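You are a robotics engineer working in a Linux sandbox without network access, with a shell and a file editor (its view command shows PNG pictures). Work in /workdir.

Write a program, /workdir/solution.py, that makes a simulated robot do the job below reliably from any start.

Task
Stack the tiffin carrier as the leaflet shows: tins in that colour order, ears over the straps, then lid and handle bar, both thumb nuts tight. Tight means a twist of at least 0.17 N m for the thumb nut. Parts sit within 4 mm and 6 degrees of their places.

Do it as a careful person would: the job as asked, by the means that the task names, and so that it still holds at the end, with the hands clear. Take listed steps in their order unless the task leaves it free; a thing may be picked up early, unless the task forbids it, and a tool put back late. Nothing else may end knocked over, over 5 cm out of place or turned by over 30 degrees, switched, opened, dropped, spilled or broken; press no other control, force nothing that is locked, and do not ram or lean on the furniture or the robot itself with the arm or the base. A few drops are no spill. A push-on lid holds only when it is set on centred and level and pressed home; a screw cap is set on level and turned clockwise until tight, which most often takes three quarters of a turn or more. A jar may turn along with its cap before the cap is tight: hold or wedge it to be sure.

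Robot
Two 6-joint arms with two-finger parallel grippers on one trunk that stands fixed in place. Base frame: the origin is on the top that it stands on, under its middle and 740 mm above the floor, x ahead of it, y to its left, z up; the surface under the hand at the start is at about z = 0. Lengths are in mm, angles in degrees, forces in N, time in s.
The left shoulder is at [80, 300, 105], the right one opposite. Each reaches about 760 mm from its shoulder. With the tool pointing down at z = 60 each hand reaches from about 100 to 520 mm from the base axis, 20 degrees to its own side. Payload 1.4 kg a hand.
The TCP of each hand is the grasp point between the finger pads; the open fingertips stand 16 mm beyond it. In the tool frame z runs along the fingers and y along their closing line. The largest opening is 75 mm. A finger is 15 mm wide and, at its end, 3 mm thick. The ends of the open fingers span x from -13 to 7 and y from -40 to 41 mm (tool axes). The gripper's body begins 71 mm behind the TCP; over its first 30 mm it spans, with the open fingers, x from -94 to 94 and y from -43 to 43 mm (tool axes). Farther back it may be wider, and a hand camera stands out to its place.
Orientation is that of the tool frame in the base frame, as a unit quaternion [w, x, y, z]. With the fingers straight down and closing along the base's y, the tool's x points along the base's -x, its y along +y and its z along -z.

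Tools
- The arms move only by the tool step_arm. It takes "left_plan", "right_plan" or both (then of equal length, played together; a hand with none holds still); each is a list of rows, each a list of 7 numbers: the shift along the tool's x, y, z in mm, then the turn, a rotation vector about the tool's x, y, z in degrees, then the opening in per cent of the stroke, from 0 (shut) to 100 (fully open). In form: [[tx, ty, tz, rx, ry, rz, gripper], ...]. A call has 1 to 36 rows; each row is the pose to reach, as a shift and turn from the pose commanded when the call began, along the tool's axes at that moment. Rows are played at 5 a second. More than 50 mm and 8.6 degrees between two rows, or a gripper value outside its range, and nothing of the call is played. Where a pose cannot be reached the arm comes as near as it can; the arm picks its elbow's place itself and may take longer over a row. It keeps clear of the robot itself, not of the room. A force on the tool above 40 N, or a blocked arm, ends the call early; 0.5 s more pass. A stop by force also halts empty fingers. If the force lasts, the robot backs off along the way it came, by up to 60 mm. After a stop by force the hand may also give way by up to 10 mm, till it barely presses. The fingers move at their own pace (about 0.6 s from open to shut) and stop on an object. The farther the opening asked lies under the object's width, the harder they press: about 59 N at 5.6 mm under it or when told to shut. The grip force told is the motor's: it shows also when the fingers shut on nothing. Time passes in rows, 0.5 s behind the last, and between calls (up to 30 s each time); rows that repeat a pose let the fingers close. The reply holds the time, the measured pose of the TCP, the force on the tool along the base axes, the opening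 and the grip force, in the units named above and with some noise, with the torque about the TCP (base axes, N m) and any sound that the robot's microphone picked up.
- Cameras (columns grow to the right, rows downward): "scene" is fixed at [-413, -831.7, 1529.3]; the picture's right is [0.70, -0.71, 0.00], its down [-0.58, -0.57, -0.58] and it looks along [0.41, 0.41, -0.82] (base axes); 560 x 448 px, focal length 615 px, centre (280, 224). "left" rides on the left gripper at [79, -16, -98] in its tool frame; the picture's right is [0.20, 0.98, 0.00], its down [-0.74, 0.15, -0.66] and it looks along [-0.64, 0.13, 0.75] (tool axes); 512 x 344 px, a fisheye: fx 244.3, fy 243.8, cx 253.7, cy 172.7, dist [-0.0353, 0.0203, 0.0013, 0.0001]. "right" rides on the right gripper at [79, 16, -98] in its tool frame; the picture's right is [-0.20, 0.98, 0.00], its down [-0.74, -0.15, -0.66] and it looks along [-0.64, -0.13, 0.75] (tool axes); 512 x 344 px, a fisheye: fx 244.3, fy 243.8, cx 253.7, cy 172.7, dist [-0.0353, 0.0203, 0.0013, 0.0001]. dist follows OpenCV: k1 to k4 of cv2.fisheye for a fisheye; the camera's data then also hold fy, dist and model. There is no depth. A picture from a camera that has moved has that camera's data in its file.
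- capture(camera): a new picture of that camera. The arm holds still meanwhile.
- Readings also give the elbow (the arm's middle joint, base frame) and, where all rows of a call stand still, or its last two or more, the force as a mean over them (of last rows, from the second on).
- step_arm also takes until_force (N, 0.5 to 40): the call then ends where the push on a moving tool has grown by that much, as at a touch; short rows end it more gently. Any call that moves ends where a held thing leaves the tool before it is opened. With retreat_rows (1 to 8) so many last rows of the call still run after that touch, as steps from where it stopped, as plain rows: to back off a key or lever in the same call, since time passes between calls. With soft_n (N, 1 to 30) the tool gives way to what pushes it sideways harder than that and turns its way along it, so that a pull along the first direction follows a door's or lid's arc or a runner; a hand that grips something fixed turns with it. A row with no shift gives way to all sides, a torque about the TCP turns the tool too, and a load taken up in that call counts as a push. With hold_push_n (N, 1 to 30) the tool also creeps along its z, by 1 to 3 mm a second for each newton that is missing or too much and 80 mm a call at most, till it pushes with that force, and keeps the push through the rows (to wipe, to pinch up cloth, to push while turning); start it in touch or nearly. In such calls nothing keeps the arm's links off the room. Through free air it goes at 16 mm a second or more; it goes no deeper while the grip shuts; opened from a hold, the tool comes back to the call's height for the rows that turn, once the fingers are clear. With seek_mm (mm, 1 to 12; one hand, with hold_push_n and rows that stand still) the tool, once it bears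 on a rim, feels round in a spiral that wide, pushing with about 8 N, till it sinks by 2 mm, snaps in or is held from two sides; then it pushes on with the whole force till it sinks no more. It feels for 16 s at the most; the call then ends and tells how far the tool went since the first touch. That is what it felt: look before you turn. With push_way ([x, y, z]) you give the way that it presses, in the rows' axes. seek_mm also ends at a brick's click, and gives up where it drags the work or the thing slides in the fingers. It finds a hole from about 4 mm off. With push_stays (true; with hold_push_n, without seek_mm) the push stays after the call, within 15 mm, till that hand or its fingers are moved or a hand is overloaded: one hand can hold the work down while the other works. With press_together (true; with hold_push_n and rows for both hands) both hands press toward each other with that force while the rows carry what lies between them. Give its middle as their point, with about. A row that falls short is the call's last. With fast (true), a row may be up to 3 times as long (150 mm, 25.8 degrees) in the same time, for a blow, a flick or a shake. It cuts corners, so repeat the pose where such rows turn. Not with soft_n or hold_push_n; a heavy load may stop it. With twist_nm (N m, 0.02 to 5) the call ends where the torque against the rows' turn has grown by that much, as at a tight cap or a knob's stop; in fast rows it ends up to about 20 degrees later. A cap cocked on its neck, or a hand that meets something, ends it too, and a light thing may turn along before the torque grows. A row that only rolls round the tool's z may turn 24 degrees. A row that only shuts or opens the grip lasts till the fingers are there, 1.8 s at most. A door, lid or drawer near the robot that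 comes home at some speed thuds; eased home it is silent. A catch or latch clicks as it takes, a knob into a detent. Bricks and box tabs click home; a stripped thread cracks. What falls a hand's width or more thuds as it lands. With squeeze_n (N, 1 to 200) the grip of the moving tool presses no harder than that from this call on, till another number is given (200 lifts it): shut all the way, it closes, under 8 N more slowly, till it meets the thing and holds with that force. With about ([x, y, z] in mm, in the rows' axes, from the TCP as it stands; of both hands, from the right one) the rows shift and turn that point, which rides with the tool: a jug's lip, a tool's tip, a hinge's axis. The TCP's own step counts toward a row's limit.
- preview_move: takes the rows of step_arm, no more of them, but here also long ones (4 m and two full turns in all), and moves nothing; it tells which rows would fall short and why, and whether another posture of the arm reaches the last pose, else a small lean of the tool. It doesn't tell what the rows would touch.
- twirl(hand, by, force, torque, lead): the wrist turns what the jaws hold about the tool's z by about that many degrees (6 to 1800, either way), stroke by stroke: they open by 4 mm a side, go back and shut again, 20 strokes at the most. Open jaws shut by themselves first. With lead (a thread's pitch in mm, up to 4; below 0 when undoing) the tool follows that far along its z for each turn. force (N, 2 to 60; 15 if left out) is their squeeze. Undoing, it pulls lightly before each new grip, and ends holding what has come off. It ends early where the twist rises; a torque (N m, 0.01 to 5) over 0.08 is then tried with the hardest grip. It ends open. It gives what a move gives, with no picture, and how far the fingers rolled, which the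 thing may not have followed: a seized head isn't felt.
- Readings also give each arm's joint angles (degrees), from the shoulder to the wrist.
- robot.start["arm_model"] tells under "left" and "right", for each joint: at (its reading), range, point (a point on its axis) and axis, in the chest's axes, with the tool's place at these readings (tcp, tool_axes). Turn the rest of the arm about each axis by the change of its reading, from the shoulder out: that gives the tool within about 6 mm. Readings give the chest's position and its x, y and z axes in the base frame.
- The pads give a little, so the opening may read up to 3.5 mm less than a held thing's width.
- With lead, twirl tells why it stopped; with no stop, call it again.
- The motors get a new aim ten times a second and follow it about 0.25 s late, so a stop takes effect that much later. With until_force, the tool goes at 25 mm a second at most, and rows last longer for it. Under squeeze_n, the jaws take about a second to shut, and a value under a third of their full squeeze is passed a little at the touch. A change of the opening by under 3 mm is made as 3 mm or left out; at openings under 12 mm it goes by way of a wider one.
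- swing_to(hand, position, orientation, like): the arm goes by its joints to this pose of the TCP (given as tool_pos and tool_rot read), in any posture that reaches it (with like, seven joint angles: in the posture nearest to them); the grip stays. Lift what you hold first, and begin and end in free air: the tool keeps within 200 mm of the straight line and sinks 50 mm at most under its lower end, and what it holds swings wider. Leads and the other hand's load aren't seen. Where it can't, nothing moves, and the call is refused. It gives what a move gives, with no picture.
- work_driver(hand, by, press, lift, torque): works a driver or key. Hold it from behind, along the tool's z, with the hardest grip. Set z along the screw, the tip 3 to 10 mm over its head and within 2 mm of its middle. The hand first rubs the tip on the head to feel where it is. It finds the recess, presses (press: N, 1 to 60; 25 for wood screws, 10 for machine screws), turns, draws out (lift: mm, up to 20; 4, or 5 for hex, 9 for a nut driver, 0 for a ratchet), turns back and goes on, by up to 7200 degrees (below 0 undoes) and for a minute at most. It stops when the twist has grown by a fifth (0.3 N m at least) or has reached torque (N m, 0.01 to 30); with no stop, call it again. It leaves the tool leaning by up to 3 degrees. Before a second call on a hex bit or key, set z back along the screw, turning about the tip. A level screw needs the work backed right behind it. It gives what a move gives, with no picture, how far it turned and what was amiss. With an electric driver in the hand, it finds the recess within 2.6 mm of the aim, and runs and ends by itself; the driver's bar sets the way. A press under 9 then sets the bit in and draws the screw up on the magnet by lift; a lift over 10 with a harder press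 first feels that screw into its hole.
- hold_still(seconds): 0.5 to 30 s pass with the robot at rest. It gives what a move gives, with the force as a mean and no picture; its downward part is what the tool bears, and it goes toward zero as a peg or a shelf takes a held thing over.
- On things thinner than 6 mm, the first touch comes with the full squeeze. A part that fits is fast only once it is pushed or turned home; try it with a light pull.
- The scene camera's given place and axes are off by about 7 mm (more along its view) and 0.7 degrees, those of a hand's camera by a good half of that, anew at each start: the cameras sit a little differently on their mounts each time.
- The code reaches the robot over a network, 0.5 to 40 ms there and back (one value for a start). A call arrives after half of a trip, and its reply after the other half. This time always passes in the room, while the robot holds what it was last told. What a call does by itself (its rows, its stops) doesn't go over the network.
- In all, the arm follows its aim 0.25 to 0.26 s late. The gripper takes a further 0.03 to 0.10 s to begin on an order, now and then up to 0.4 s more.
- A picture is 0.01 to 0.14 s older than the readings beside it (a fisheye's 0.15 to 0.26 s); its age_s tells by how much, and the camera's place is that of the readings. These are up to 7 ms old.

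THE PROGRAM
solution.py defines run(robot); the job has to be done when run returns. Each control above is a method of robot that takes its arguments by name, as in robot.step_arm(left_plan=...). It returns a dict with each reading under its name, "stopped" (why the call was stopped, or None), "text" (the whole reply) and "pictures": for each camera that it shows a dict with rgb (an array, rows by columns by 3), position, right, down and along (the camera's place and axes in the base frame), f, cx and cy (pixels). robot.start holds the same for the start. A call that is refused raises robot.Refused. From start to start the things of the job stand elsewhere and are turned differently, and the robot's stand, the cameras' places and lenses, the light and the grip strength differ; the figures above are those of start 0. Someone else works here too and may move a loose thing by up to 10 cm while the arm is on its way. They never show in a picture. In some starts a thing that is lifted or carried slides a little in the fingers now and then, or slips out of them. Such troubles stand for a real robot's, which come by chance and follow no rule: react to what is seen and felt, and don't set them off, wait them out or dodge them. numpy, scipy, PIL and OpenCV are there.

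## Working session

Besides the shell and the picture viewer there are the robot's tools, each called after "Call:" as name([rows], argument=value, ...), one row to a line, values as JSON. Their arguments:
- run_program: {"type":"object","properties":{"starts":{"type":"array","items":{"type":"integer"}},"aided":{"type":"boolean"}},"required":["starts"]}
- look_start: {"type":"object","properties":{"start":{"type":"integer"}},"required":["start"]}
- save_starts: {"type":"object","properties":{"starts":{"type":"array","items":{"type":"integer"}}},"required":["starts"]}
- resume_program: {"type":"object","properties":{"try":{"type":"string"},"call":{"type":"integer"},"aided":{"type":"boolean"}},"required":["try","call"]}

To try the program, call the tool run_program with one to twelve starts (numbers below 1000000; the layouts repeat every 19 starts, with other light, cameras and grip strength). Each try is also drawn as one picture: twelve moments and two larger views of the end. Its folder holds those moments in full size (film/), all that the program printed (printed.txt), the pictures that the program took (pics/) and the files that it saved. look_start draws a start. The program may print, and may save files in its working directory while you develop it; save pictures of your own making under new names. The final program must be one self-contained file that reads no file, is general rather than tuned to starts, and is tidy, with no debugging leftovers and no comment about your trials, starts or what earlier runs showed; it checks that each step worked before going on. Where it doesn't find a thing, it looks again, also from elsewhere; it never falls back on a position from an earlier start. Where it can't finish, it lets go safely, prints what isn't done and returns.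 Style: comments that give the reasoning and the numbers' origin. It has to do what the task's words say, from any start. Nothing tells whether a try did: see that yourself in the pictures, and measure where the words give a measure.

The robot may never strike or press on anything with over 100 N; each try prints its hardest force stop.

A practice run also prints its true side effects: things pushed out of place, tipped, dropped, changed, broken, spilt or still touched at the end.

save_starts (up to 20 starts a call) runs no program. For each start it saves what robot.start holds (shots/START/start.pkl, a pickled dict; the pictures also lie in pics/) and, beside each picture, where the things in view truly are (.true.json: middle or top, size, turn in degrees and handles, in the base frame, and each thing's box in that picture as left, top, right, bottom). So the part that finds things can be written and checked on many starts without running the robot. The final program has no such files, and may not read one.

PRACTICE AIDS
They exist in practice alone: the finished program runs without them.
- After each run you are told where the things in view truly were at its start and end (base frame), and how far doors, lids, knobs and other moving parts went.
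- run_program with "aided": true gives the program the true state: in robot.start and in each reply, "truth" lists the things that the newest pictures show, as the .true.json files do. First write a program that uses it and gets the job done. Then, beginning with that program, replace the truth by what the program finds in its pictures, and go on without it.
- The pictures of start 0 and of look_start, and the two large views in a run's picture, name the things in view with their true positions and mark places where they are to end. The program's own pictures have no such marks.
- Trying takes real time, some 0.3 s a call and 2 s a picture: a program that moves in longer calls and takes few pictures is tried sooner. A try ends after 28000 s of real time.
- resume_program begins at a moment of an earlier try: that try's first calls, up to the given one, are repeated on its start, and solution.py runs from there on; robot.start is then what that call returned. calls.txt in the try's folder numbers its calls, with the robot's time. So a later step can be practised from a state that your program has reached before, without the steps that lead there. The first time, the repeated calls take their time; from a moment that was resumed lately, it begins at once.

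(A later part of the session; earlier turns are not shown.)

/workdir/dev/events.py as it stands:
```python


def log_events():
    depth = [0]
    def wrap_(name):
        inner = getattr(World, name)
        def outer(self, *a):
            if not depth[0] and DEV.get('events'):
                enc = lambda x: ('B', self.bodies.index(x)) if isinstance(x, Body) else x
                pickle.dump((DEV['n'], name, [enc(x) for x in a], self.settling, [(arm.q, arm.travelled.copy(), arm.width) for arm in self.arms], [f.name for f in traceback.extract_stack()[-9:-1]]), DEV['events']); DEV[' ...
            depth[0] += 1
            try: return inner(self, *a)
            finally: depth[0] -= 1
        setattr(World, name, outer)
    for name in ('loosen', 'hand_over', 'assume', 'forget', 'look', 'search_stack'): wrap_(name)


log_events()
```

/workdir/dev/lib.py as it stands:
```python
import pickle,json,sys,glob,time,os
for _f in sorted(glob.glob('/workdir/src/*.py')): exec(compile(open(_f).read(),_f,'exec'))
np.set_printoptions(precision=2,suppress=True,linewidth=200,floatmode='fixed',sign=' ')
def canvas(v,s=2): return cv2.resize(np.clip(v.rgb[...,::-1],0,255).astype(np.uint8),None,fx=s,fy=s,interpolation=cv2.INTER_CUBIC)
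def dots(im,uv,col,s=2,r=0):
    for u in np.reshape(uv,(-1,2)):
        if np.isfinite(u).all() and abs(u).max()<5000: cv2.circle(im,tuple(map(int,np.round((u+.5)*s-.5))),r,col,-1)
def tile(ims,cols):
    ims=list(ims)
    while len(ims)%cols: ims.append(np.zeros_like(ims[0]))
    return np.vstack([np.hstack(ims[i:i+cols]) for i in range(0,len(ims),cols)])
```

```bash
cd /workdir && cat dev/t11.py | head -120; head -5 runs/036_start202/calls.txt; ls runs/036_start202/pics | wc -l
```

```text
# dry run of the whole job on the kinematic fake
__name__='x'
exec(open('/workdir/dev/t6.py').read())
_s=Turner.measure
def see_nut(s,*a): s.nut.T[2,3]=max(NUT_SEAT,s.nut.T[2,3]-3); return _s(s,*a)
Turner.measure=see_nut
_w=Turner.twists
def twists(s,*a):
    for t in _w(s,*a): yield 1.0*(s.arm.opening==0)
Turner.twists=twists
_l=Handling.let_go
def let_go(s,*a): _l(s,*a); DEV['w']=0
Handling.let_go=let_go
_lo=Job.lower
def lower(s,seat):
    p=s.right.held; s.right.glide(s.tool_at(seat)); s.let_go(s.right,s.world.frame,p.shape.width); p.T=seat.copy(); assert s.sits(p,seat)
Job.lower=lower
_st=Turner.steady
def steady(s,h,t): print('   ',s.arm.hand,'lean',s.lean,'helper lean %.0f'%(180-tilt(t)),end=''); _st(s,h,t); h.follow(h.posture(t)[None])
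Turner.steady=steady; Arm.press=lambda s,f: None
for n in map(int,sys.argv[1:]):
    job=fake_job(n); t=time.process_time(); say('=====',n)
    steps=job.steps()[2:]
    while steps and job.persist(steps[0][1]): steps.pop(0)
    print(n,[s[0] for s in steps][:1],job.persist(job.stand_back),'%.0fs cpu, %.0fs sim'%(time.process_time()-t,job.right.robot.t),flush=True)
1 0.8 s swing_to
2 3.5 s step_arm
3 4.3 s swing_to
4 7.1 s step_arm
5 8.7 s step_arm
354
```

```bash
cd /workdir && cat dev/t6.py; cat dev/t16.py; cat dev/t31.py | head -40
```

```text
# dry run of planning on the kinematic fake with a perfect look
exec(open('/workdir/dev/lib.py').read()); exec(open('/workdir/dev/rp.py').read()); exec(open('/workdir/dev/fake.py').read())
def fake_job(n):
    rb=Fake(n); job=Job(rb); W=job.world
    for shape in TRUE_NAMES:
        ts=sorted(truth_of(rb.start,shape),key=lambda x:(x[0][1,3]>-100,x[0][0,3]))
        for p,(T,t) in zip([p for p in W.parts if p.shape is shape],ts):
            if shape is LEAFLET: T=upright([*t['centre'][:2],0],t['yaw']+90)@upright([-95,0,0])
            if shape is NUT and t['tilt']>5: R=spin(0,-t['tilt']); T=pose(R,np.array(t['centre'])-R@[0,0,7])
            W.assume(p,T,spread_of(1,1,1,1))
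    job.hues=np.eye(3); job.level_spots=[p.middle() for p in W.tins]
    for a in W.arms: a.glide(pose(tool_axes(0,40),a.middle()+[-20,0,150]),30); a.band=lambda q:0*np.asarray(q)
    return job
def look(s,a): s.seen={p:1 for p in s.known()}; return s.seen
World.look=look; Tin.ears=lambda s,x:9
_t=Handling.take
def take(s,arm,part,*a,**k): DEV['w']=part.shape.width; return _t(s,arm,part,*a,**k)
Handling.take=take
_r=Fake.r
def r(s):
    for h in s.w: s.w[h]=max(s.w[h],DEV.get('w',0))
    return _r(s)
Fake.r=r
DEV['out']='/tmp'
if __name__=='__main__':
  for n in map(int,sys.argv[1:]):
    job=fake_job(n); out=[]; say('=====',n)
    for name,step in (('t0',lambda: job.stack_tin(0)),('t1',lambda: job.stack_tin(1)),('t2',lambda: job.stack_tin(2)),('lid',job.put_lid),('bar',job.put_bar)):
        t=time.process_time(); c=job.right.robot.t
        try: step(); out.append('%s %.0f/%.0fs'%(name,time.process_time()-t,job.right.robot.t-c))
        except Setback as e: out.append(name+' FAIL '+str(e)+' '+str([f.name for f in traceback.extract_tb(e.__traceback__)][2:])); break
    print(n,*out)
# dry run in which every first and second offer misses
import sys
args=sys.argv[1:]; sys.argv=sys.argv[:1]
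exec(open('/workdir/dev/t11.py').read())
_o=Job.offer; cnt=[0]
def offer(s,target,points,play):
    both=s.both_cameras; T=_o(s,target,points,play); cnt[0]+=1
    if cnt[0]%3==2:
        P=apply(s.world.frame.place()@target,points); l,r=s.left.camera.middle(),s.right.camera.middle()
        p=min(P,key=lambda p:np.linalg.norm(s.left.lens.pixels(apply(inv(s.left.camera.place()),p))-s.left.lens.centre))
        print(' %s:%s'%(s.right.held.name[-3:],'%.0f/%.0f/%.0f'%(np.linalg.norm(l-p),np.degrees(np.arcsin(unit(l-p)[2])),np.degrees(np.arccos(unit(l-p)@unit(r-p)))) if both else 'NONE'),end='')
    return T if cnt[0]%3==0 else raised(T,5.5)
Job.offer=offer
for n in map(int,args):
    job=fake_job(n); t=time.process_time(); say('=====',n)
    steps=job.steps()[2:-2]
    while steps and job.persist(steps[0][1]): steps.pop(0)
    print(' |',n,[s[0] for s in steps][:1],'%.0fs cpu'%(time.process_time()-t),flush=True)
# dry run that reports how many sampled holds are feasible
import sys
args=sys.argv[1:]; sys.argv=sys.argv[:1]
exec(open('/workdir/dev/t11.py').read())
_b=Planner.best
def best(s,arm,stations,cost,opening,without):
    q=arm.posture(np.array(stations)); able=np.flatnonzero((arm.chain.margin(q).min(0)>4)&np.isfinite(cost)); sub=able[:300]
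    ok=(np.min([s.room(arm,st[sub],opening,without) for st in q],axis=0)>3).mean()*len(able) if len(able) else 0
    print(' %s%s:%d/%d'%(arm.hand[0],(without[0].name.split()[-1] if len(without) else 'DOWN'),ok,len(able)),end='')
    return _b(s,arm,stations,cost,opening,without)
Planner.best=best
for n in map(int,args):
    job=fake_job(n)
    steps=job.steps()[2:-2]
    while steps and job.persist(steps[0][1]): steps.pop(0)
    print(' |',n,[s[0] for s in steps][:1],flush=True)
```

```bash
cd /workdir; export OMP_NUM_THREADS=1 OPENBLAS_NUM_THREADS=1; (timeout 500 python3 dev/t31.py 12 10 0 1 2 3 4 5 6 > /tmp/o1.txt 2>&1 &) ; timeout 500 python3 dev/t31.py 7 8 9 11 13 14 15 16 17 18 > /tmp/o2.txt 2>&1; cat /tmp/o1.txt /tmp/o2.txt
```

```text
 rtin:245/419 rtin:246/432 rtin:196/288 rtin:189/306 rtin:5/123 rtin:7/125 rlid:229/342 rlid:236/346 rbar:0/0 lbar:1894/1894 lDOWN:4362/4658 rbar:130/189 rbar:125/191 rnut:0/0 lnut:2153/3091 lDOWN:1562/2807 rnut:82/112 rnut:90/117 rnut:0/0 lnut:1864/3023 lDOWN:1564/2745 rnut:310/380 rnut:344/395 | 12 []
 rtin:383/622 rtin:390/586 rtin:242/414 rtin:242/418 rtin:54/120 rtin:50/111 rlid:203/317 rlid:201/307 rbar:18/18 rbar:11/11 rnut:0/0 lnut:2006/3056 lDOWN:1582/2912 rnut:47/56 rnut:59/63 rnut:0/0 lnut:1654/2571 lDOWN:1597/2904 rnut:360/390 rnut:343/376 | 10 []
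 rtin:92/329 rtin:97/312 rtin:134/309 rtin:138/293 rtin:206/286 rtin:190/253 rlid:379/466 rlid:382/467 rbar:112/112 rbar:90/90 rnut:140/140 rnut:146/146 rnut:0/0 lnut:1573/2566 lDOWN:1467/2224 rnut:509/511 rnut:485/485 | 0 []
 rtin:297/525 rtin:308/529 rtin:314/510 rtin:346/477 rtin:271/377 rtin:284/407 rlid:292/424 rlid:292/455 rbar:2/2 rbar:4/4 lnut:810/3079 lDOWN:1332/2366 rnut:218/265 rnut:212/263 lnut:615/2121 lDOWN:1372/2156 rnut:428/498 rnut:430/509 | 1 []
 rtin:443/701 rtin:411/679 rtin:337/536 rtin:311/463 rtin:28/74 rtin:28/81 rlid:197/340 rlid:236/366 rbar:2/2 rbar:3/3 rnut:0/0 lnut:2067/3148 lDOWN:1643/2770 rnut:76/89 rnut:69/90 rnut:0/0 lnut:1654/2668 lDOWN:1587/2785 rnut:302/350 rnut:338/394 | 2 []
 rtin:358/681 rtin:377/695 rtin:384/574 rtin:417/629 rtin:213/411 rtin:191/365 rlid:177/332 rlid:202/362 rbar:237/237 rbar:242/242 lnut:876/3021 lDOWN:1402/2404 rnut:116/116 rnut:122/122 rnut:7/7 rnut:11/11 | 3 []
 rtin:314/516 rtin:329/525 rtin:273/443 rtin:304/479 rtin:170/225 rtin:184/248 rlid:313/426 rlid:336/430 rbar:0/0 lbar:3703/3703 lDOWN:4768/4768 rbar:140/233 rbar:155/252 lnut:659/1979 lDOWN:1700/2329 rnut:213/232 rnut:245/268 rnut:101/101 rnut:112/112 | 4 []
 rtin:85/285 rtin:67/242 rtin:160/375 rtin:195/411 rtin:174/280 rtin:165/296 rlid:263/429 rlid:252/414 rbar:179/179 rbar:208/208 rnut:182/182 rnut:173/173 rnut:89/89 rnut:96/96 | 5 []
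 rtin:73/278 rtin:75/298 rtin:107/270 rtin:89/266 rtin:208/249 rtin:200/255 rlid:298/413 rlid:297/421 rbar:223/223 rbar:192/192 lnut:818/3031 lDOWN:1498/2306 rnut:398/436 rnut:401/458 rnut:39/39 rnut:45/45 | 6 []
 rtin:319/592 rtin:333/613 rtin:426/615 rtin:383/608 rtin:334/504 rtin:357/528 rlid:328/436 rlid:329/421 rbar:366/366 rbar:354/354 lnut:624/2927 lDOWN:1425/2127 rnut:131/131 rnut:156/156 lnut:481/2778 lDOWN:1442/2185 rnut:572/572 rnut:550/550 | 7 []
 rtin:320/550 rtin:319/547 rtin:221/342 rtin:230/345 rtin:58/119 rtin:40/112 rlid:347/433 rlid:316/394 rbar:7/7 rbar:3/3 lnut:671/2427 lDOWN:1567/2799 rnut:113/136 rnut:122/134 rnut:0/0 lnut:1602/2585 lDOWN:1551/2820 rnut:288/321 rnut:277/318 | 8 []
 rtin:285/482 rtin:278/477 rtin:172/248 rtin:155/265 rtin:46/46 rtin:53/53 rlid:376/473 rlid:338/460 rbar:10/10 rbar:17/17 rnut:0/0 lnut:1935/3040 lDOWN:1762/2813 rnut:139/156 rnut:140/159 rnut:0/0 lnut:1577/2544 lDOWN:1732/2765 rnut:312/336 rnut:311/349 | 9 []
 rtin:78/261 rtin:81/297 rtin:106/269 rtin:99/263 rtin:165/246 rtin:133/207 rlid:263/451 rlid:254/429 rbar:240/240 rbar:260/260 rnut:113/121 rnut:125/132 lnut:1865/3198 lDOWN:1421/2616 rnut:425/440 rnut:432/449 | 11 []
 rtin:502/908 rtin:497/894 rtin:386/743 rtin:353/758 rtin:486/616 rtin:441/563 rlid:237/446 rlid:223/421 rbar:232/232 rbar:237/237 rnut:41/41 rnut:33/33 lnut:559/2181 lDOWN:1575/2424 rnut:350/447 rnut:396/483 | 13 []
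 rtin:142/319 rtin:151/323 rtin:194/292 rtin:160/282 rtin:148/171 rtin:158/183 rlid:271/359 rlid:273/363 rbar:0/0 lbar:2406/2406 lDOWN:4553/4710 rbar:367/367 rbar:359/359 lnut:512/1971 lDOWN:1676/2395 rnut:133/155 rnut:173/191 rnut:0/0 lnut:1891/2823 lDOWN:1542/2911 rnut:247/269 rnut:288/315 | 14 []
 rtin:153/374 rtin:148/395 rtin:227/359 rtin:243/403 rtin:278/353 rtin:295/374 rlid:303/446 rlid:293/438 rbar:80/80 rbar:68/68 rnut:6/6 rnut:8/8 rnut:0/0 lnut:1652/2709 lDOWN:1714/2766 rnut:507/516 rnut:466/473 | 15 []
 rtin:457/836 rtin:463/874 rtin:397/702 rtin:437/683 rtin:356/387 rtin:381/413 rlid:295/428 rlid:303/434 rbar:205/205 rbar:232/232 rnut:44/44 rnut:45/45 rnut:0/0 lnut:1598/2635 lDOWN:1398/2440 rnut:406/432 rnut:415/434 | 16 []
 rtin:137/356 rtin:132/337 rtin:179/335 rtin:165/315 rtin:160/270 rtin:172/314 rlid:339/478 rlid:305/430 rbar:15/15 rbar:8/8 lnut:849/2997 lDOWN:1410/2351 rnut:365/367 rnut:365/387 rnut:2/2 rnut:5/5 | 17 []
 rtin:137/372 rtin:142/384 rtin:93/280 rtin:80/262 rtin:196/288 rtin:171/286 rlid:253/401 rlid:293/427 rbar:259/259 rbar:265/265 lnut:826/3220 lDOWN:1479/2596 rnut:361/435 rnut:369/420 rnut:16/16 rnut:16/16 | 18 []
```

```bash
cd /workdir && cat dev/y2.py | head -60; grep -n "def checkpoint" -A25 dev/harness.py dev/events.py | head -60; cat dev/fake.py; cat dev/lib.py | head -30; ls runs | tail -80 | tr '\n' ' '
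```

```text
def log_errors(world, arm, seen):
    for p in world.known():
        if (p.parent in world.arms or (p.shape is NUT and p.parent is world.frame)) and world.frame.T is not None and apart(p.middle(), world.frame.middle()) < 110:
            e = rel_error(world, p)
            if e: say('  REL', p.name.split()[-1], 'err', e[0], '%.2f' % e[1], 'true', e[2], '%.2f' % e[3], 'tilt', e[4], e[5])


def run(robot):
    robot = Recorder(robot)
    DEV['events'], DEV['hook'] = open('events.pkl', 'wb'), log_errors
    words = open('/workdir/dev/resume.txt').read().split()
    job = restore(words[0], robot) if robot.start['clock'] > 0 else Job(robot)
    steps = job.steps()[getattr(job, 'done', 0):]
    if robot.start['clock'] > 0:
        job.right.other, job.left.other, job.both_cameras = job.left, job.right, False
        steps = ([('recover', job.recover)] + steps)[:1 + int(words[1])]
    elif len(words) > 2: steps = steps[:int(words[2])]
    try:
        while steps and job.persist(steps[0][1]):
            steps.pop(0)
        job.persist(job.stand_back)
        print("left:", [n for n, _ in steps][:1])
    except Exception:
        say(traceback.format_exc()[-900:]); print("CRASH")
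    report(job.world)
dev/harness.py:95:def checkpoint(job):
dev/harness.py-96-    job.done = getattr(job, 'done', 0) + 1
dev/harness.py-97-    say('CHECKPOINT', job.done)
dev/harness.py-98-    if DEV['out'] == '/tmp': return
dev/harness.py-99-    os.makedirs(DEV['out'] + '/ck', exist_ok=True)
dev/harness.py-100-    with open(DEV['out'] + '/ck/%d.pkl' % DEV['n'], 'wb') as f: Saver(f).dump((job, CHANCE.bit_generator.state))
dev/harness.py-101-
dev/harness.py-102-
dev/harness.py-103-def restore(path, robot):
dev/harness.py-104-    DEV['robot'] = robot
dev/harness.py-105-    job, CHANCE.bit_generator.state = Loader(open(path, 'rb')).load()
dev/harness.py-106-    DEV['n'] = int(os.path.basename(path)[:-4])
dev/harness.py-107-    return job
dev/harness.py-108-
dev/harness.py-109-
dev/harness.py-110-def report(world):
dev/harness.py-111-    for a in world.arms: say(a.hand, 'stand', gap(pose(None, a.chain.base), a.parent.T), 'off', a.offset, 'bend', a.bend, 'cam', a.camera.T[:3, 3], '+-', np.sqrt(world.spread.diagonal()[a.camera.at][:3]), 'fr', a.friction)
dev/harness.py-112-    for p in world.parts:
dev/harness.py-113-        say(p.name, None if p.T is None else (p.middle().round(1).tolist(), round(heading(p.place()[:3, 0]), 1), round(float(tilt(p.place())), 1)))
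dev/harness.py-114-
dev/harness.py-115-
dev/harness.py-116-def nut_truth(label=''):
dev/harness.py-117-    say('TRUTH', label, [(t['name'][:5], t['centre'], t['yaw'], t['tilt'], *[(k, v) for k, v in t.items() if k not in ('name', 'centre', 'yaw', 'tilt', 'size', 'foot_top_z')]) for t in DEV['truth'] if t['name'] in ('thumb nut', 'handle bar') and t['centre'][2] > 100])
dev/harness.py-118-
dev/harness.py-119-
dev/harness.py-120-def feel(arm, label=''):
# a kinematic stand-in for the robot, to catch crashes before a real try
class Fake:
    class Refused(Exception): pass
    def __init__(s,n):
        s.start=pickle.load(open(f'/workdir/shots/{n}/start.pkl','rb')); s.T={h:read_pose(s.start,h) for h in('left','right')}; s.w={h:75 for h in s.T}; s.t=0
        T={}
        for f in glob.glob(f'/workdir/shots/{n}/pics/*.true.json'):
            for t in json.load(open(f))['things']: T[(t['name'],*t['centre'])]=t
        s.start['truth']=list(T.values())
    def r(s):
        r=dict(s.start,stopped=None,clock=s.t,pictures={})
        for h,T in s.T.items():
            x,y,z,w=Rotation.from_matrix(T[:3,:3]).as_quat(); r[h+'_tool_pos']=T[:3,3].tolist(); r[h+'_tool_rot']=[w,x,y,z]; r[h+'_gripper_width']=s.w[h]
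        return r
    def hold_still(s,seconds): s.t+=seconds; return s.r()
    def capture(s,camera): return dict(pictures={camera:dict(s.start['pictures'][camera],rgb=np.zeros((344,512,3),np.uint8))})
    def swing_to(s,hand,position,orientation,like=None):
        s.T[hand]=read_pose({hand+'_tool_pos':position,hand+'_tool_rot':orientation},hand); return s.r()
    def step_arm(s,**k):
        for h in s.T:
            if h+'_plan' in k:
                p=np.array(k[h+'_plan']); assert len(p)<=36 and np.isfinite(p).all()
                N=nudge(np.vstack([np.zeros(6),p[:,:6]])); g=gap(N[:-1],N[1:]); m=3 if k.get('fast') else 1
                assert np.linalg.norm(g[:,:3],axis=1).max()<=50*m and np.linalg.norm(g[:,3:],axis=1).max()<=8.6*m
                s.T[h]=s.T[h]@N[-1]; s.w[h]=p[-1,6]*.75; s.t+=len(p)*.2+.5
        return s.r()
import pickle,json,sys,glob,time,os
for _f in sorted(glob.glob('/workdir/src/*.py')): exec(compile(open(_f).read(),_f,'exec'))
np.set_printoptions(precision=2,suppress=True,linewidth=200,floatmode='fixed',sign=' ')
def canvas(v,s=2): return cv2.resize(np.clip(v.rgb[...,::-1],0,255).astype(np.uint8),None,fx=s,fy=s,interpolation=cv2.INTER_CUBIC)
def dots(im,uv,col,s=2,r=0):
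    for u in np.reshape(uv,(-1,2)):
        if np.isfinite(u).all() and abs(u).max()<5000: cv2.circle(im,tuple(map(int,np.round((u+.5)*s-.5))),r,col,-1)
def tile(ims,cols):
    ims=list(ims)
    while len(ims)%cols: ims.append(np.zeros_like(ims[0]))
    return np.vstack([np.hstack(ims[i:i+cols]) for i in range(0,len(ims),cols)])
026_start4 026_start6 026_start7 026_start8 027_start16 027_start2 027_start20 027_start22 027_start24 027_start28 027_start31 027_start33 027_start34 027_start36 027_start7 027_start8 028_start38 028_start41 028_start42 028_start44 028_start45 028_start46 028_start48 028_start49 028_start50 028_start51 028_start54 028_start56 029_start56 030_start57 030_start58 030_start59 030_start61 030_start62 030_start63 030_start66 030_start67 030_start68 030_start71 030_start72 030_start73 031_start100 031_start101 031_start102 031_start103 031_start104 031_start105 031_start106 031_start107 031_start108 031_start109 031_start110 031_start111 032_start109 033_start109 034_start112 034_start113 034_start114 034_start115 034_start116 034_start117 034_start118 034_start121 034_start124 034_start126 034_start127 034_start128 035_start116 036_start200 036_start201 036_start202 036_start203 036_start204 036_start205 036_start206 036_start207 036_start208 036_start209 036_start210 036_start211 
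```

```bash
cd /workdir && grep -ah "right stand\|left stand" runs/03[04]_*/dev.txt runs/028_*/dev.txt | cut -c1-175 | head -72
```

```text
834 1212s right stand [-0.49 -5.97 -2.12 -0.18 -1.66 -0.03] off [-0.04  0.74  0.13  1.03  0.97  0.36] bend [0.00 0.04 0.08 0.36 1.07 0.50] cam [ 75.15  19.60 -99.42] +- [0.62 
834 1212s left stand [ 2.27 -4.06 -4.49  0.12 -1.01 -0.03] off [-0.03  0.12 -0.34  2.80  0.49  1.07] bend [0.00 0.05 0.06 0.39 0.91 0.52] cam [ 74.27 -15.64 -96.95] +- [0.65 0
1169 1494s right stand [-8.65 -1.40  2.21  0.12 -1.19  0.13] off [ 0.18  0.23  0.33 -1.17 -0.77  2.95] bend [0.00 0.05 0.08 0.34 1.31 0.52] cam [ 80.86  17.03 -94.28] +- [0.64
1169 1494s left stand [ 7.62 -1.23 -0.50  0.54 -1.08  0.13] off [ 0.19  0.30  0.22  3.32 -1.20 -0.91] bend [0.00 0.03 0.07 0.48 1.07 0.64] cam [  85.68  -13.56 -102.16] +- [0.
849 1262s right stand [-2.85  0.33 -1.24 -0.12 -1.13 -0.08] off [-0.11  0.42 -0.56  1.11 -0.28  4.81] bend [0.00 0.04 0.12 0.40 1.37 0.53] cam [ 75.28  16.57 -94.24] +- [0.62 
849 1262s left stand [ 6.10 -2.84 -1.81  0.04 -0.50 -0.03] off [-0.04 -0.29 -0.02  2.24 -0.08 -0.29] bend [0.00 0.05 0.06 0.45 1.05 0.49] cam [ 76.79 -18.49 -90.72] +- [0.65 0
835 1264s right stand [-5.43  3.49 -0.71 -0.22 -0.96  0.13] off [ 0.20  0.14 -0.29  0.27 -0.44  0.94] bend [0.00 0.04 0.10 0.23 1.41 0.53] cam [ 81.03  17.53 -99.44] +- [0.64 
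835 1264s left stand [ 4.88  2.40 -0.46 -0.07 -0.90  0.14] off [0.20 0.39 0.06 3.29 0.95 3.12] bend [0.00 0.05 0.05 0.42 1.19 0.52] cam [ 77.02 -18.30 -96.40] +- [0.64 0.36 0.
867 1245s right stand [-3.45 -5.65 -2.00 -0.13 -0.83 -0.23] off [-0.33 -0.01 -0.24 -0.00  1.15 -0.48] bend [0.00 0.05 0.06 0.47 1.09 0.51] cam [  74.33   20.98 -102.06] +- [0.
867 1245s left stand [ 1.51 -2.84  0.63  0.10 -1.31 -0.04] off [-0.04  0.43  0.47 -0.61  0.08  1.39] bend [0.00 0.02 0.08 0.51 0.39 0.51] cam [ 77.25 -16.69 -98.77] +- [0.69 0
920 1283s right stand [10.15 -2.41 -0.73  0.04 -1.41 -0.21] off [-0.31  0.39  0.64  0.78  0.90  0.15] bend [0.00 0.04 0.07 0.48 1.11 0.51] cam [ 82.09  17.12 -97.88] +- [0.65 
920 1283s left stand [-10.86  -1.98   2.87  -0.17  -0.89  -0.24] off [-0.33  0.17 -0.09 -3.53  2.34  2.07] bend [0.00 0.05 0.09 0.34 1.04 0.53] cam [  78.42  -15.04 -100.10] +
800 1172s right stand [ 4.72 -0.55  0.44 -0.15 -1.16 -0.09] off [-0.13  0.42  0.01  1.25  0.21 -1.24] bend [0.00 0.04 0.09 0.37 1.13 0.50] cam [ 78.48  15.19 -95.75] +- [0.63 
800 1172s left stand [-7.88  2.11  2.15 -0.16 -0.87  0.01] off [ 0.02 -0.08  0.35 -2.74 -0.57 -0.45] bend [0.00 0.05 0.09 0.42 0.80 0.50] cam [  85.83  -17.99 -104.27] +- [0.7
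1123 1439s right stand [ 4.65 -3.18 -0.27 -0.08 -0.48  0.08] off [ 0.11 -0.30 -0.45 -0.96 -0.93  1.72] bend [0.00 0.04 0.11 0.42 1.37 0.52] cam [ 80.64  13.34 -96.68] +- [0.64
1123 1439s left stand [ 6.00 -4.63  1.79 -0.08 -0.69  0.01] off [ 0.01 -0.07  0.05 -1.38  0.39  1.93] bend [0.00 0.05 0.10 0.36 0.95 0.52] cam [ 75.17 -15.06 -95.66] +- [0.64 
903 1219s right stand [ 6.55  0.11 -4.75 -0.12 -0.88 -0.24] off [-0.35 -0.04 -0.07  3.71 -0.99 -1.73] bend [0.00 0.04 0.13 0.27 0.72 0.54] cam [ 76.04  14.05 -99.12] +- [0.62 
903 1219s left stand [-5.59 -2.31  2.08 -0.64 -1.14 -0.51] off [-0.73  0.75 -0.04 -1.44  2.12 -0.47] bend [0.00 0.04 0.11 0.46 0.95 0.58] cam [ 71.62 -14.31 -93.39] +- [0.63 0
1022 1439s right stand [10.76  1.63 -2.23 -0.15 -0.01 -0.15] off [-0.21 -0.67 -0.46  0.94  0.20  3.36] bend [0.00 0.04 0.09 0.30 0.97 0.49] cam [ 79.39  16.70 -95.58] +- [0.64
1022 1439s left stand [-11.17   4.78   3.08   0.25  -0.52   0.24] off [ 0.34 -0.19  0.01 -5.59 -2.54  1.91] bend [0.00 0.06 0.09 0.28 0.85 0.50] cam [  80.17  -14.94 -106.83] 
960 1328s right stand [ 4.80  2.28 -1.37 -0.27 -1.19 -0.41] off [-0.58  0.14 -0.02  0.64  1.50  4.11] bend [0.00 0.04 0.08 0.38 1.25 0.48] cam [ 73.81  13.82 -88.26] +- [0.61 
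960 1328s left stand [-4.82 -0.38  3.81  0.08 -0.96 -0.17] off [-0.23  0.11  0.39 -3.23  0.76 -0.19] bend [0.00 0.05 0.08 0.53 0.97 0.54] cam [ 75.05 -22.29 -96.68] +- [0.66 0
857 1252s right stand [-1.03 -3.71 -0.18  0.01 -0.99  0.21] off [ 0.30  0.37 -0.43 -1.04 -1.19 -2.65] bend [0.00 0.04 0.05 0.37 1.50 0.50] cam [ 76.36  14.37 -94.95] +- [0.62 
857 1252s left stand [15.78 -2.71 -0.44  0.22 -1.07  0.26] off [ 0.39  0.66 -0.01  3.08 -0.04  2.20] bend [0.00 0.03 0.08 0.64 1.00 0.50] cam [ 85.91 -16.98 -99.71] +- [0.74 0
828 1195s right stand [ 0.77  0.14 -0.59 -0.05 -0.49 -0.04] off [-0.06 -0.17 -0.06  0.59  0.93 -3.34] bend [0.00 0.05 0.05 0.42 1.24 0.47] cam [ 83.30  20.35 -97.61] +- [0.66 
828 1195s left stand [-1.09  0.97  0.47 -0.03 -0.84  0.13] off [ 0.19 -0.12  0.22 -0.00  0.45 -1.42] bend [0.00 0.05 0.10 0.45 0.92 0.50] cam [ 74.57 -16.59 -95.23] +- [0.68 0
911 1293s right stand [-5.20  3.69  1.11  0.23 -0.61  0.38] off [ 0.55 -0.16 -0.24 -4.12 -1.33  0.63] bend [0.00 0.05 0.09 0.41 1.23 0.58] cam [ 79.69  17.37 -99.16] +- [0.64 
911 1293s left stand [15.97 -1.52 -2.73 -0.25 -0.80  0.16] off [ 0.24 -0.14 -0.24  1.97  1.53  0.31] bend [0.00 0.06 0.14 0.54 0.86 0.52] cam [ 75.65 -13.54 -96.69] +- [0.64 0
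878 1219s right stand [ 3.48  3.03 -1.24 -0.18 -1.62  0.01] off [0.02 0.64 0.14 0.91 0.95 0.67] bend [0.00 0.04 0.11 0.37 1.20 0.55] cam [  82.85   16.44 -103.28] +- [0.65 0.3
878 1219s left stand [ 1.90  4.09 -1.61  0.17 -0.78  0.16] off [ 0.24  0.33 -0.43  2.35  0.43  1.59] bend [0.00 0.04 0.08 0.64 1.04 0.52] cam [ 73.74 -15.73 -91.21] +- [0.67 1
928 1343s right stand [-8.87  1.69  0.73  0.11 -1.19  0.07] off [ 0.10  0.36  0.37 -1.22 -0.77  2.96] bend [0.00 0.04 0.05 0.48 1.21 0.50] cam [ 80.65  17.09 -95.57] +- [0.64 
928 1343s left stand [ 9.79  1.53 -3.21  0.34 -1.14 -0.01] off [-0.01  0.43  0.11  3.34 -1.11 -1.02] bend [0.00 0.03 0.06 0.48 0.90 0.57] cam [ 75.55 -13.54 -93.49] +- [0.64 0
923 1286s right stand [ 1.20  1.07 -1.97 -0.15 -1.16  0.28] off [ 0.41  0.30 -0.52  1.10 -0.28  4.88] bend [0.00 0.03 0.13 0.36 1.25 0.58] cam [ 73.17  14.91 -92.39] +- [0.61 
923 1286s left stand [ 1.33 -2.45 -2.66 -0.04 -0.56  0.27] off [ 0.40 -0.42  0.06  2.11  0.07  0.01] bend [0.00 0.06 0.08 0.36 0.79 0.51] cam [ 74.62 -20.04 -95.68] +- [0.66 0
832 1223s right stand [-12.49  -0.23   1.49   0.03  -0.64  -0.35] off [-0.50  0.19 -0.66 -3.95  0.49 -4.93] bend [0.00 0.05 0.10 0.18 0.86 0.52] cam [  82.59   17.12 -100.40] 
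832 1223s left stand [ 6.54  2.66 -0.09  0.04 -1.63  0.05] off [ 0.07  0.89 -0.34 -1.22 -1.21 -1.56] bend [0.00 0.05 0.07 0.36 1.12 0.54] cam [  75.30  -17.72 -100.39] +- [0.6
845 1267s right stand [-2.68 -1.24 -0.79 -0.16 -0.99  0.17] off [ 0.25  0.21 -0.18  0.17 -0.50  1.38] bend [0.00 0.04 0.09 0.30 1.34 0.51] cam [  77.62   18.70 -100.88] +- [0.
845 1267s left stand [ 5.98 -1.33 -0.15  0.21 -0.79  0.11] off [0.17 0.30 0.10 3.09 1.00 3.15] bend [0.00 0.03 0.02 0.54 1.40 0.48] cam [ 74.17 -14.47 -90.70] +- [0.64 0.44 0.
888 1333s right stand [-8.06  4.37 -1.59 -0.07 -0.86 -0.26] off [-0.37  0.10 -0.24  0.15  0.31 -3.16] bend [0.00 0.03 0.10 0.48 1.55 0.51] cam [  81.66   20.89 -101.05] +- [0.
888 1333s left stand [-4.99  6.20  0.97 -0.13 -0.75 -0.38] off [-0.55  0.12  0.05 -0.44  1.46 -1.14] bend [0.00 0.04 0.06 0.56 1.07 0.56] cam [ 80.93 -15.45 -98.93] +- [0.65 0
929 1342s right stand [-1.26  0.44 -0.76 -0.05 -0.49 -0.01] off [-0.01 -0.25 -0.31 -0.96 -0.91  1.18] bend [0.00 0.04 0.07 0.45 1.16 0.50] cam [ 80.98  12.79 -99.50] +- [0.64 
929 1342s left stand [ 2.02 -0.92  1.84 -0.02 -0.72 -0.08] off [-0.12 -0.05  0.22 -1.77  0.38  2.01] bend [0.00 0.04 0.10 0.41 0.84 0.50] cam [ 76.93 -15.65 -94.46] +- [0.64 0
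887 1328s right stand [ 2.98 -5.90 -1.47 -0.17 -0.70 -0.35] off [-0.50  0.02 -0.23 -0.31  0.03  0.18] bend [0.00 0.03 0.09 0.35 0.94 0.48] cam [ 82.63  15.17 -98.75] +- [0.65 
887 1328s left stand [-3.69 -6.24  4.88 -0.07 -0.96 -0.36] off [-0.51  0.25  0.28 -4.87  0.72  0.58] bend [0.00 0.05 0.12 0.39 1.36 0.51] cam [  76.50  -19.51 -100.04] +- [0.6
880 1263s right stand [-1.26 -2.17 -1.21  0.01 -0.87 -0.02] off [-0.03  0.17 -0.25  1.25 -1.60 -0.81] bend [0.00 0.04 0.12 0.45 1.18 0.52] cam [ 71.61  18.84 -90.63] +- [0.60 
880 1263s left stand [-4.08 -0.73  4.80  0.18 -0.93 -0.01] off [-0.02  0.23  0.47 -1.16 -1.30 -0.09] bend [0.00 0.03 0.07 0.57 1.09 0.56] cam [  75.87  -19.72 -100.40] +- [0.6
979 1351s right stand [ 0.37 -1.59 -1.75 -0.11 -0.03 -0.41] off [-0.58 -0.85 -0.21  0.66  0.14  3.14] bend [0.00 0.04 0.09 0.51 1.18 0.52] cam [ 78.86   9.91 -94.22] +- [0.63 
979 1351s left stand [-15.99   2.85   3.70   0.29  -0.61   0.01] off [-0.00  0.14 -0.59 -5.12 -2.87  1.92] bend [0.00 0.04 0.06 0.43 1.17 0.52] cam [ 81.16 -14.95 -96.32] +- [
982 1371s right stand [-0.99  0.98 -0.24 -0.19 -1.56 -0.04] off [-0.07  0.70  0.32  0.89  0.99  0.73] bend [0.00 0.04 0.08 0.34 1.33 0.49] cam [ 78.69  18.26 -91.49] +- [0.63 
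982 1371s left stand [ 0.79  2.97 -1.11  0.11 -0.86  0.01] off [ 0.02  0.15 -0.19  2.05  0.39  1.27] bend [0.00 0.05 0.11 0.63 1.03 0.48] cam [ 73.77 -15.74 -98.26] +- [0.64 0
917 1334s right stand [-3.37 -0.50  2.86  0.09 -0.70  0.01] off [ 0.02  0.11 -0.05 -4.36  0.47 -4.76] bend [0.00 0.06 0.05 0.47 1.32 0.51] cam [ 78.31  22.82 -98.58] +- [0.64 
917 1334s left stand [ 5.67  3.14 -0.97 -0.14 -1.81  0.33] off [ 0.49  1.44 -0.77 -1.17 -1.09 -0.75] bend [0.00 0.04 0.07 0.44 1.30 0.52] cam [  84.76  -18.10 -101.51] +- [0.6
876 1309s right stand [-2.00  0.69 -0.83 -0.18 -1.00  0.13] off [ 0.18  0.14 -0.07 -0.03 -0.48  0.98] bend [0.00 0.04 0.09 0.43 1.22 0.49] cam [  77.35   14.79 -101.81] +- [0.
876 1309s left stand [ 8.58  0.09 -3.18  0.06 -0.85  0.11] off [ 0.17  0.38 -0.30  3.74  0.94  2.91] bend [0.00 0.04 0.04 0.39 1.01 0.54] cam [ 72.91 -12.86 -97.72] +- [0.62 0
1000 1362s right stand [ 6.43  0.36 -1.52 -0.09 -1.26 -0.21] off [-0.30  0.31  0.41  0.96  0.90 -0.53] bend [0.00 0.04 0.09 0.35 0.89 0.54] cam [ 72.23  14.29 -92.94] +- [0.60
1000 1362s left stand [-14.53   0.33   4.47  -0.27  -0.71  -0.23] off [-0.33 -0.07  0.01 -3.81  2.41  1.71] bend [0.00 0.05 0.14 0.62 1.37 0.43] cam [ 71.41 -18.42 -95.74] +- 
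878 1300s right stand [-0.27 -2.42 -1.85  0.04 -0.79 -0.07] off [-0.10  0.01 -0.46  0.39  0.17 -3.27] bend [0.00 0.04 0.13 0.27 1.45 0.47] cam [  84.22   23.03 -104.63] +- [0.
878 1300s left stand [-0.62 -1.22  1.95 -0.04 -0.57 -0.24] off [-0.35  0.06 -0.03 -0.47  1.48 -1.07] bend [0.00 0.04 0.07 0.55 1.08 0.53] cam [ 78.23 -16.43 -99.27] +- [0.66 0
894 1284s right stand [ 4.96  0.62 -1.89 -0.16 -0.41 -0.09] off [-0.13 -0.02 -0.40  2.76 -0.34 -0.92] bend [0.00 0.02 0.10 0.43 1.32 0.49] cam [  82.65   15.22 -104.64] +- [0.
894 1284s left stand [-2.33 -1.09  0.54  0.06 -1.57  0.10] off [ 0.16  0.65  0.27 -0.25 -0.67 -2.02] bend [0.00 0.06 0.06 0.34 1.13 0.51] cam [ 80.32 -15.37 -96.12] +- [0.67 0
1080 1506s right stand [-2.32 -2.20 -0.39 -0.01 -0.52 -0.11] off [-0.15 -0.15 -0.78 -0.99 -0.99  1.72] bend [0.00 0.04 0.15 0.40 1.11 0.52] cam [ 75.35  15.32 -91.15] +- [0.62
1080 1506s left stand [ 4.06 -3.86 -0.00 -0.05 -0.73 -0.18] off [-0.25 -0.23  0.16 -1.57  0.35  2.01] bend [0.00 0.05 0.09 0.49 0.97 0.52] cam [ 77.20 -15.17 -93.58] +- [0.64 
1169 1644s right stand [ 5.78  7.44 -3.39 -0.18 -0.82 -0.20] off [-0.29  0.01  0.09  3.60 -0.94 -1.51] bend [0.00 0.04 0.08 0.45 0.97 0.50] cam [ 75.70  17.16 -96.84] +- [0.62
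1169 1644s left stand [-9.14  6.69  3.13 -0.23 -0.62 -0.45] off [-0.64  0.55  0.04 -1.57  2.16  0.20] bend [0.00 0.02 0.04 0.69 0.90 0.59] cam [ 72.95 -13.15 -93.35] +- [0.63 
897 1342s right stand [-4.88  2.64 -1.09 -0.16 -0.76 -0.36] off [-0.52  0.01 -0.23 -0.42 -0.01  0.69] bend [0.00 0.03 0.11 0.36 1.12 0.54] cam [ 74.99  15.26 -96.11] +- [0.61 
897 1342s left stand [-13.02   2.09   2.71  -0.12  -0.85  -0.34] off [-0.48  0.81 -0.08 -4.63  0.70  0.37] bend [0.00 0.02 0.06 0.50 0.99 0.53] cam [  75.98  -14.77 -101.09] +
874 1302s right stand [-1.70  0.73 -0.93 -0.07 -0.73  0.01] off [ 0.01 -0.09 -0.27  1.39 -1.55 -0.68] bend [0.00 0.05 0.11 0.41 1.37 0.48] cam [ 82.74  16.94 -97.62] +- [0.65 
874 1302s left stand [-4.86  1.27  1.50  0.02 -1.06  0.05] off [ 0.07  0.22  0.40 -1.27 -1.33  0.03] bend [0.00 0.05 0.09 0.53 0.86 0.52] cam [ 73.25 -18.12 -88.95] +- [0.66 0
882 1222s right stand [-7.27  5.93 -0.85  0.02 -1.06  0.26] off [ 0.38  0.49 -0.72 -0.84 -1.21 -1.82] bend [0.00 0.04 0.06 0.27 1.51 0.46] cam [ 76.91  18.75 -99.24] +- [0.63 
882 1222s left stand [ 9.02  7.68 -1.57  0.29 -1.00  0.27] off [ 0.39  0.50 -0.06  3.27 -0.08  1.88] bend [0.00 0.04 0.06 0.60 0.71 0.52] cam [ 74.71 -12.58 -92.06] +- [0.66 0
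95 162s right stand [-4.77 -0.15  0.64  0.01 -0.38  0.34] off [ 0.48 -0.38  0.16 -4.22 -1.31  0.34] bend [0.00 0.06 0.07 0.20 0.80 0.51] cam [ 77.13  17.75 -96.16] +- [0.70 0.
95 162s left stand [12.94  0.02 -0.37  0.54 -0.88  0.02] off [ 0.05  0.16 -0.01  1.85  0.92  1.10] bend [0.00 0.05 0.07 0.36 0.48 0.50] cam [ 80.18 -16.28 -99.74] +- [1.98 1.6
```

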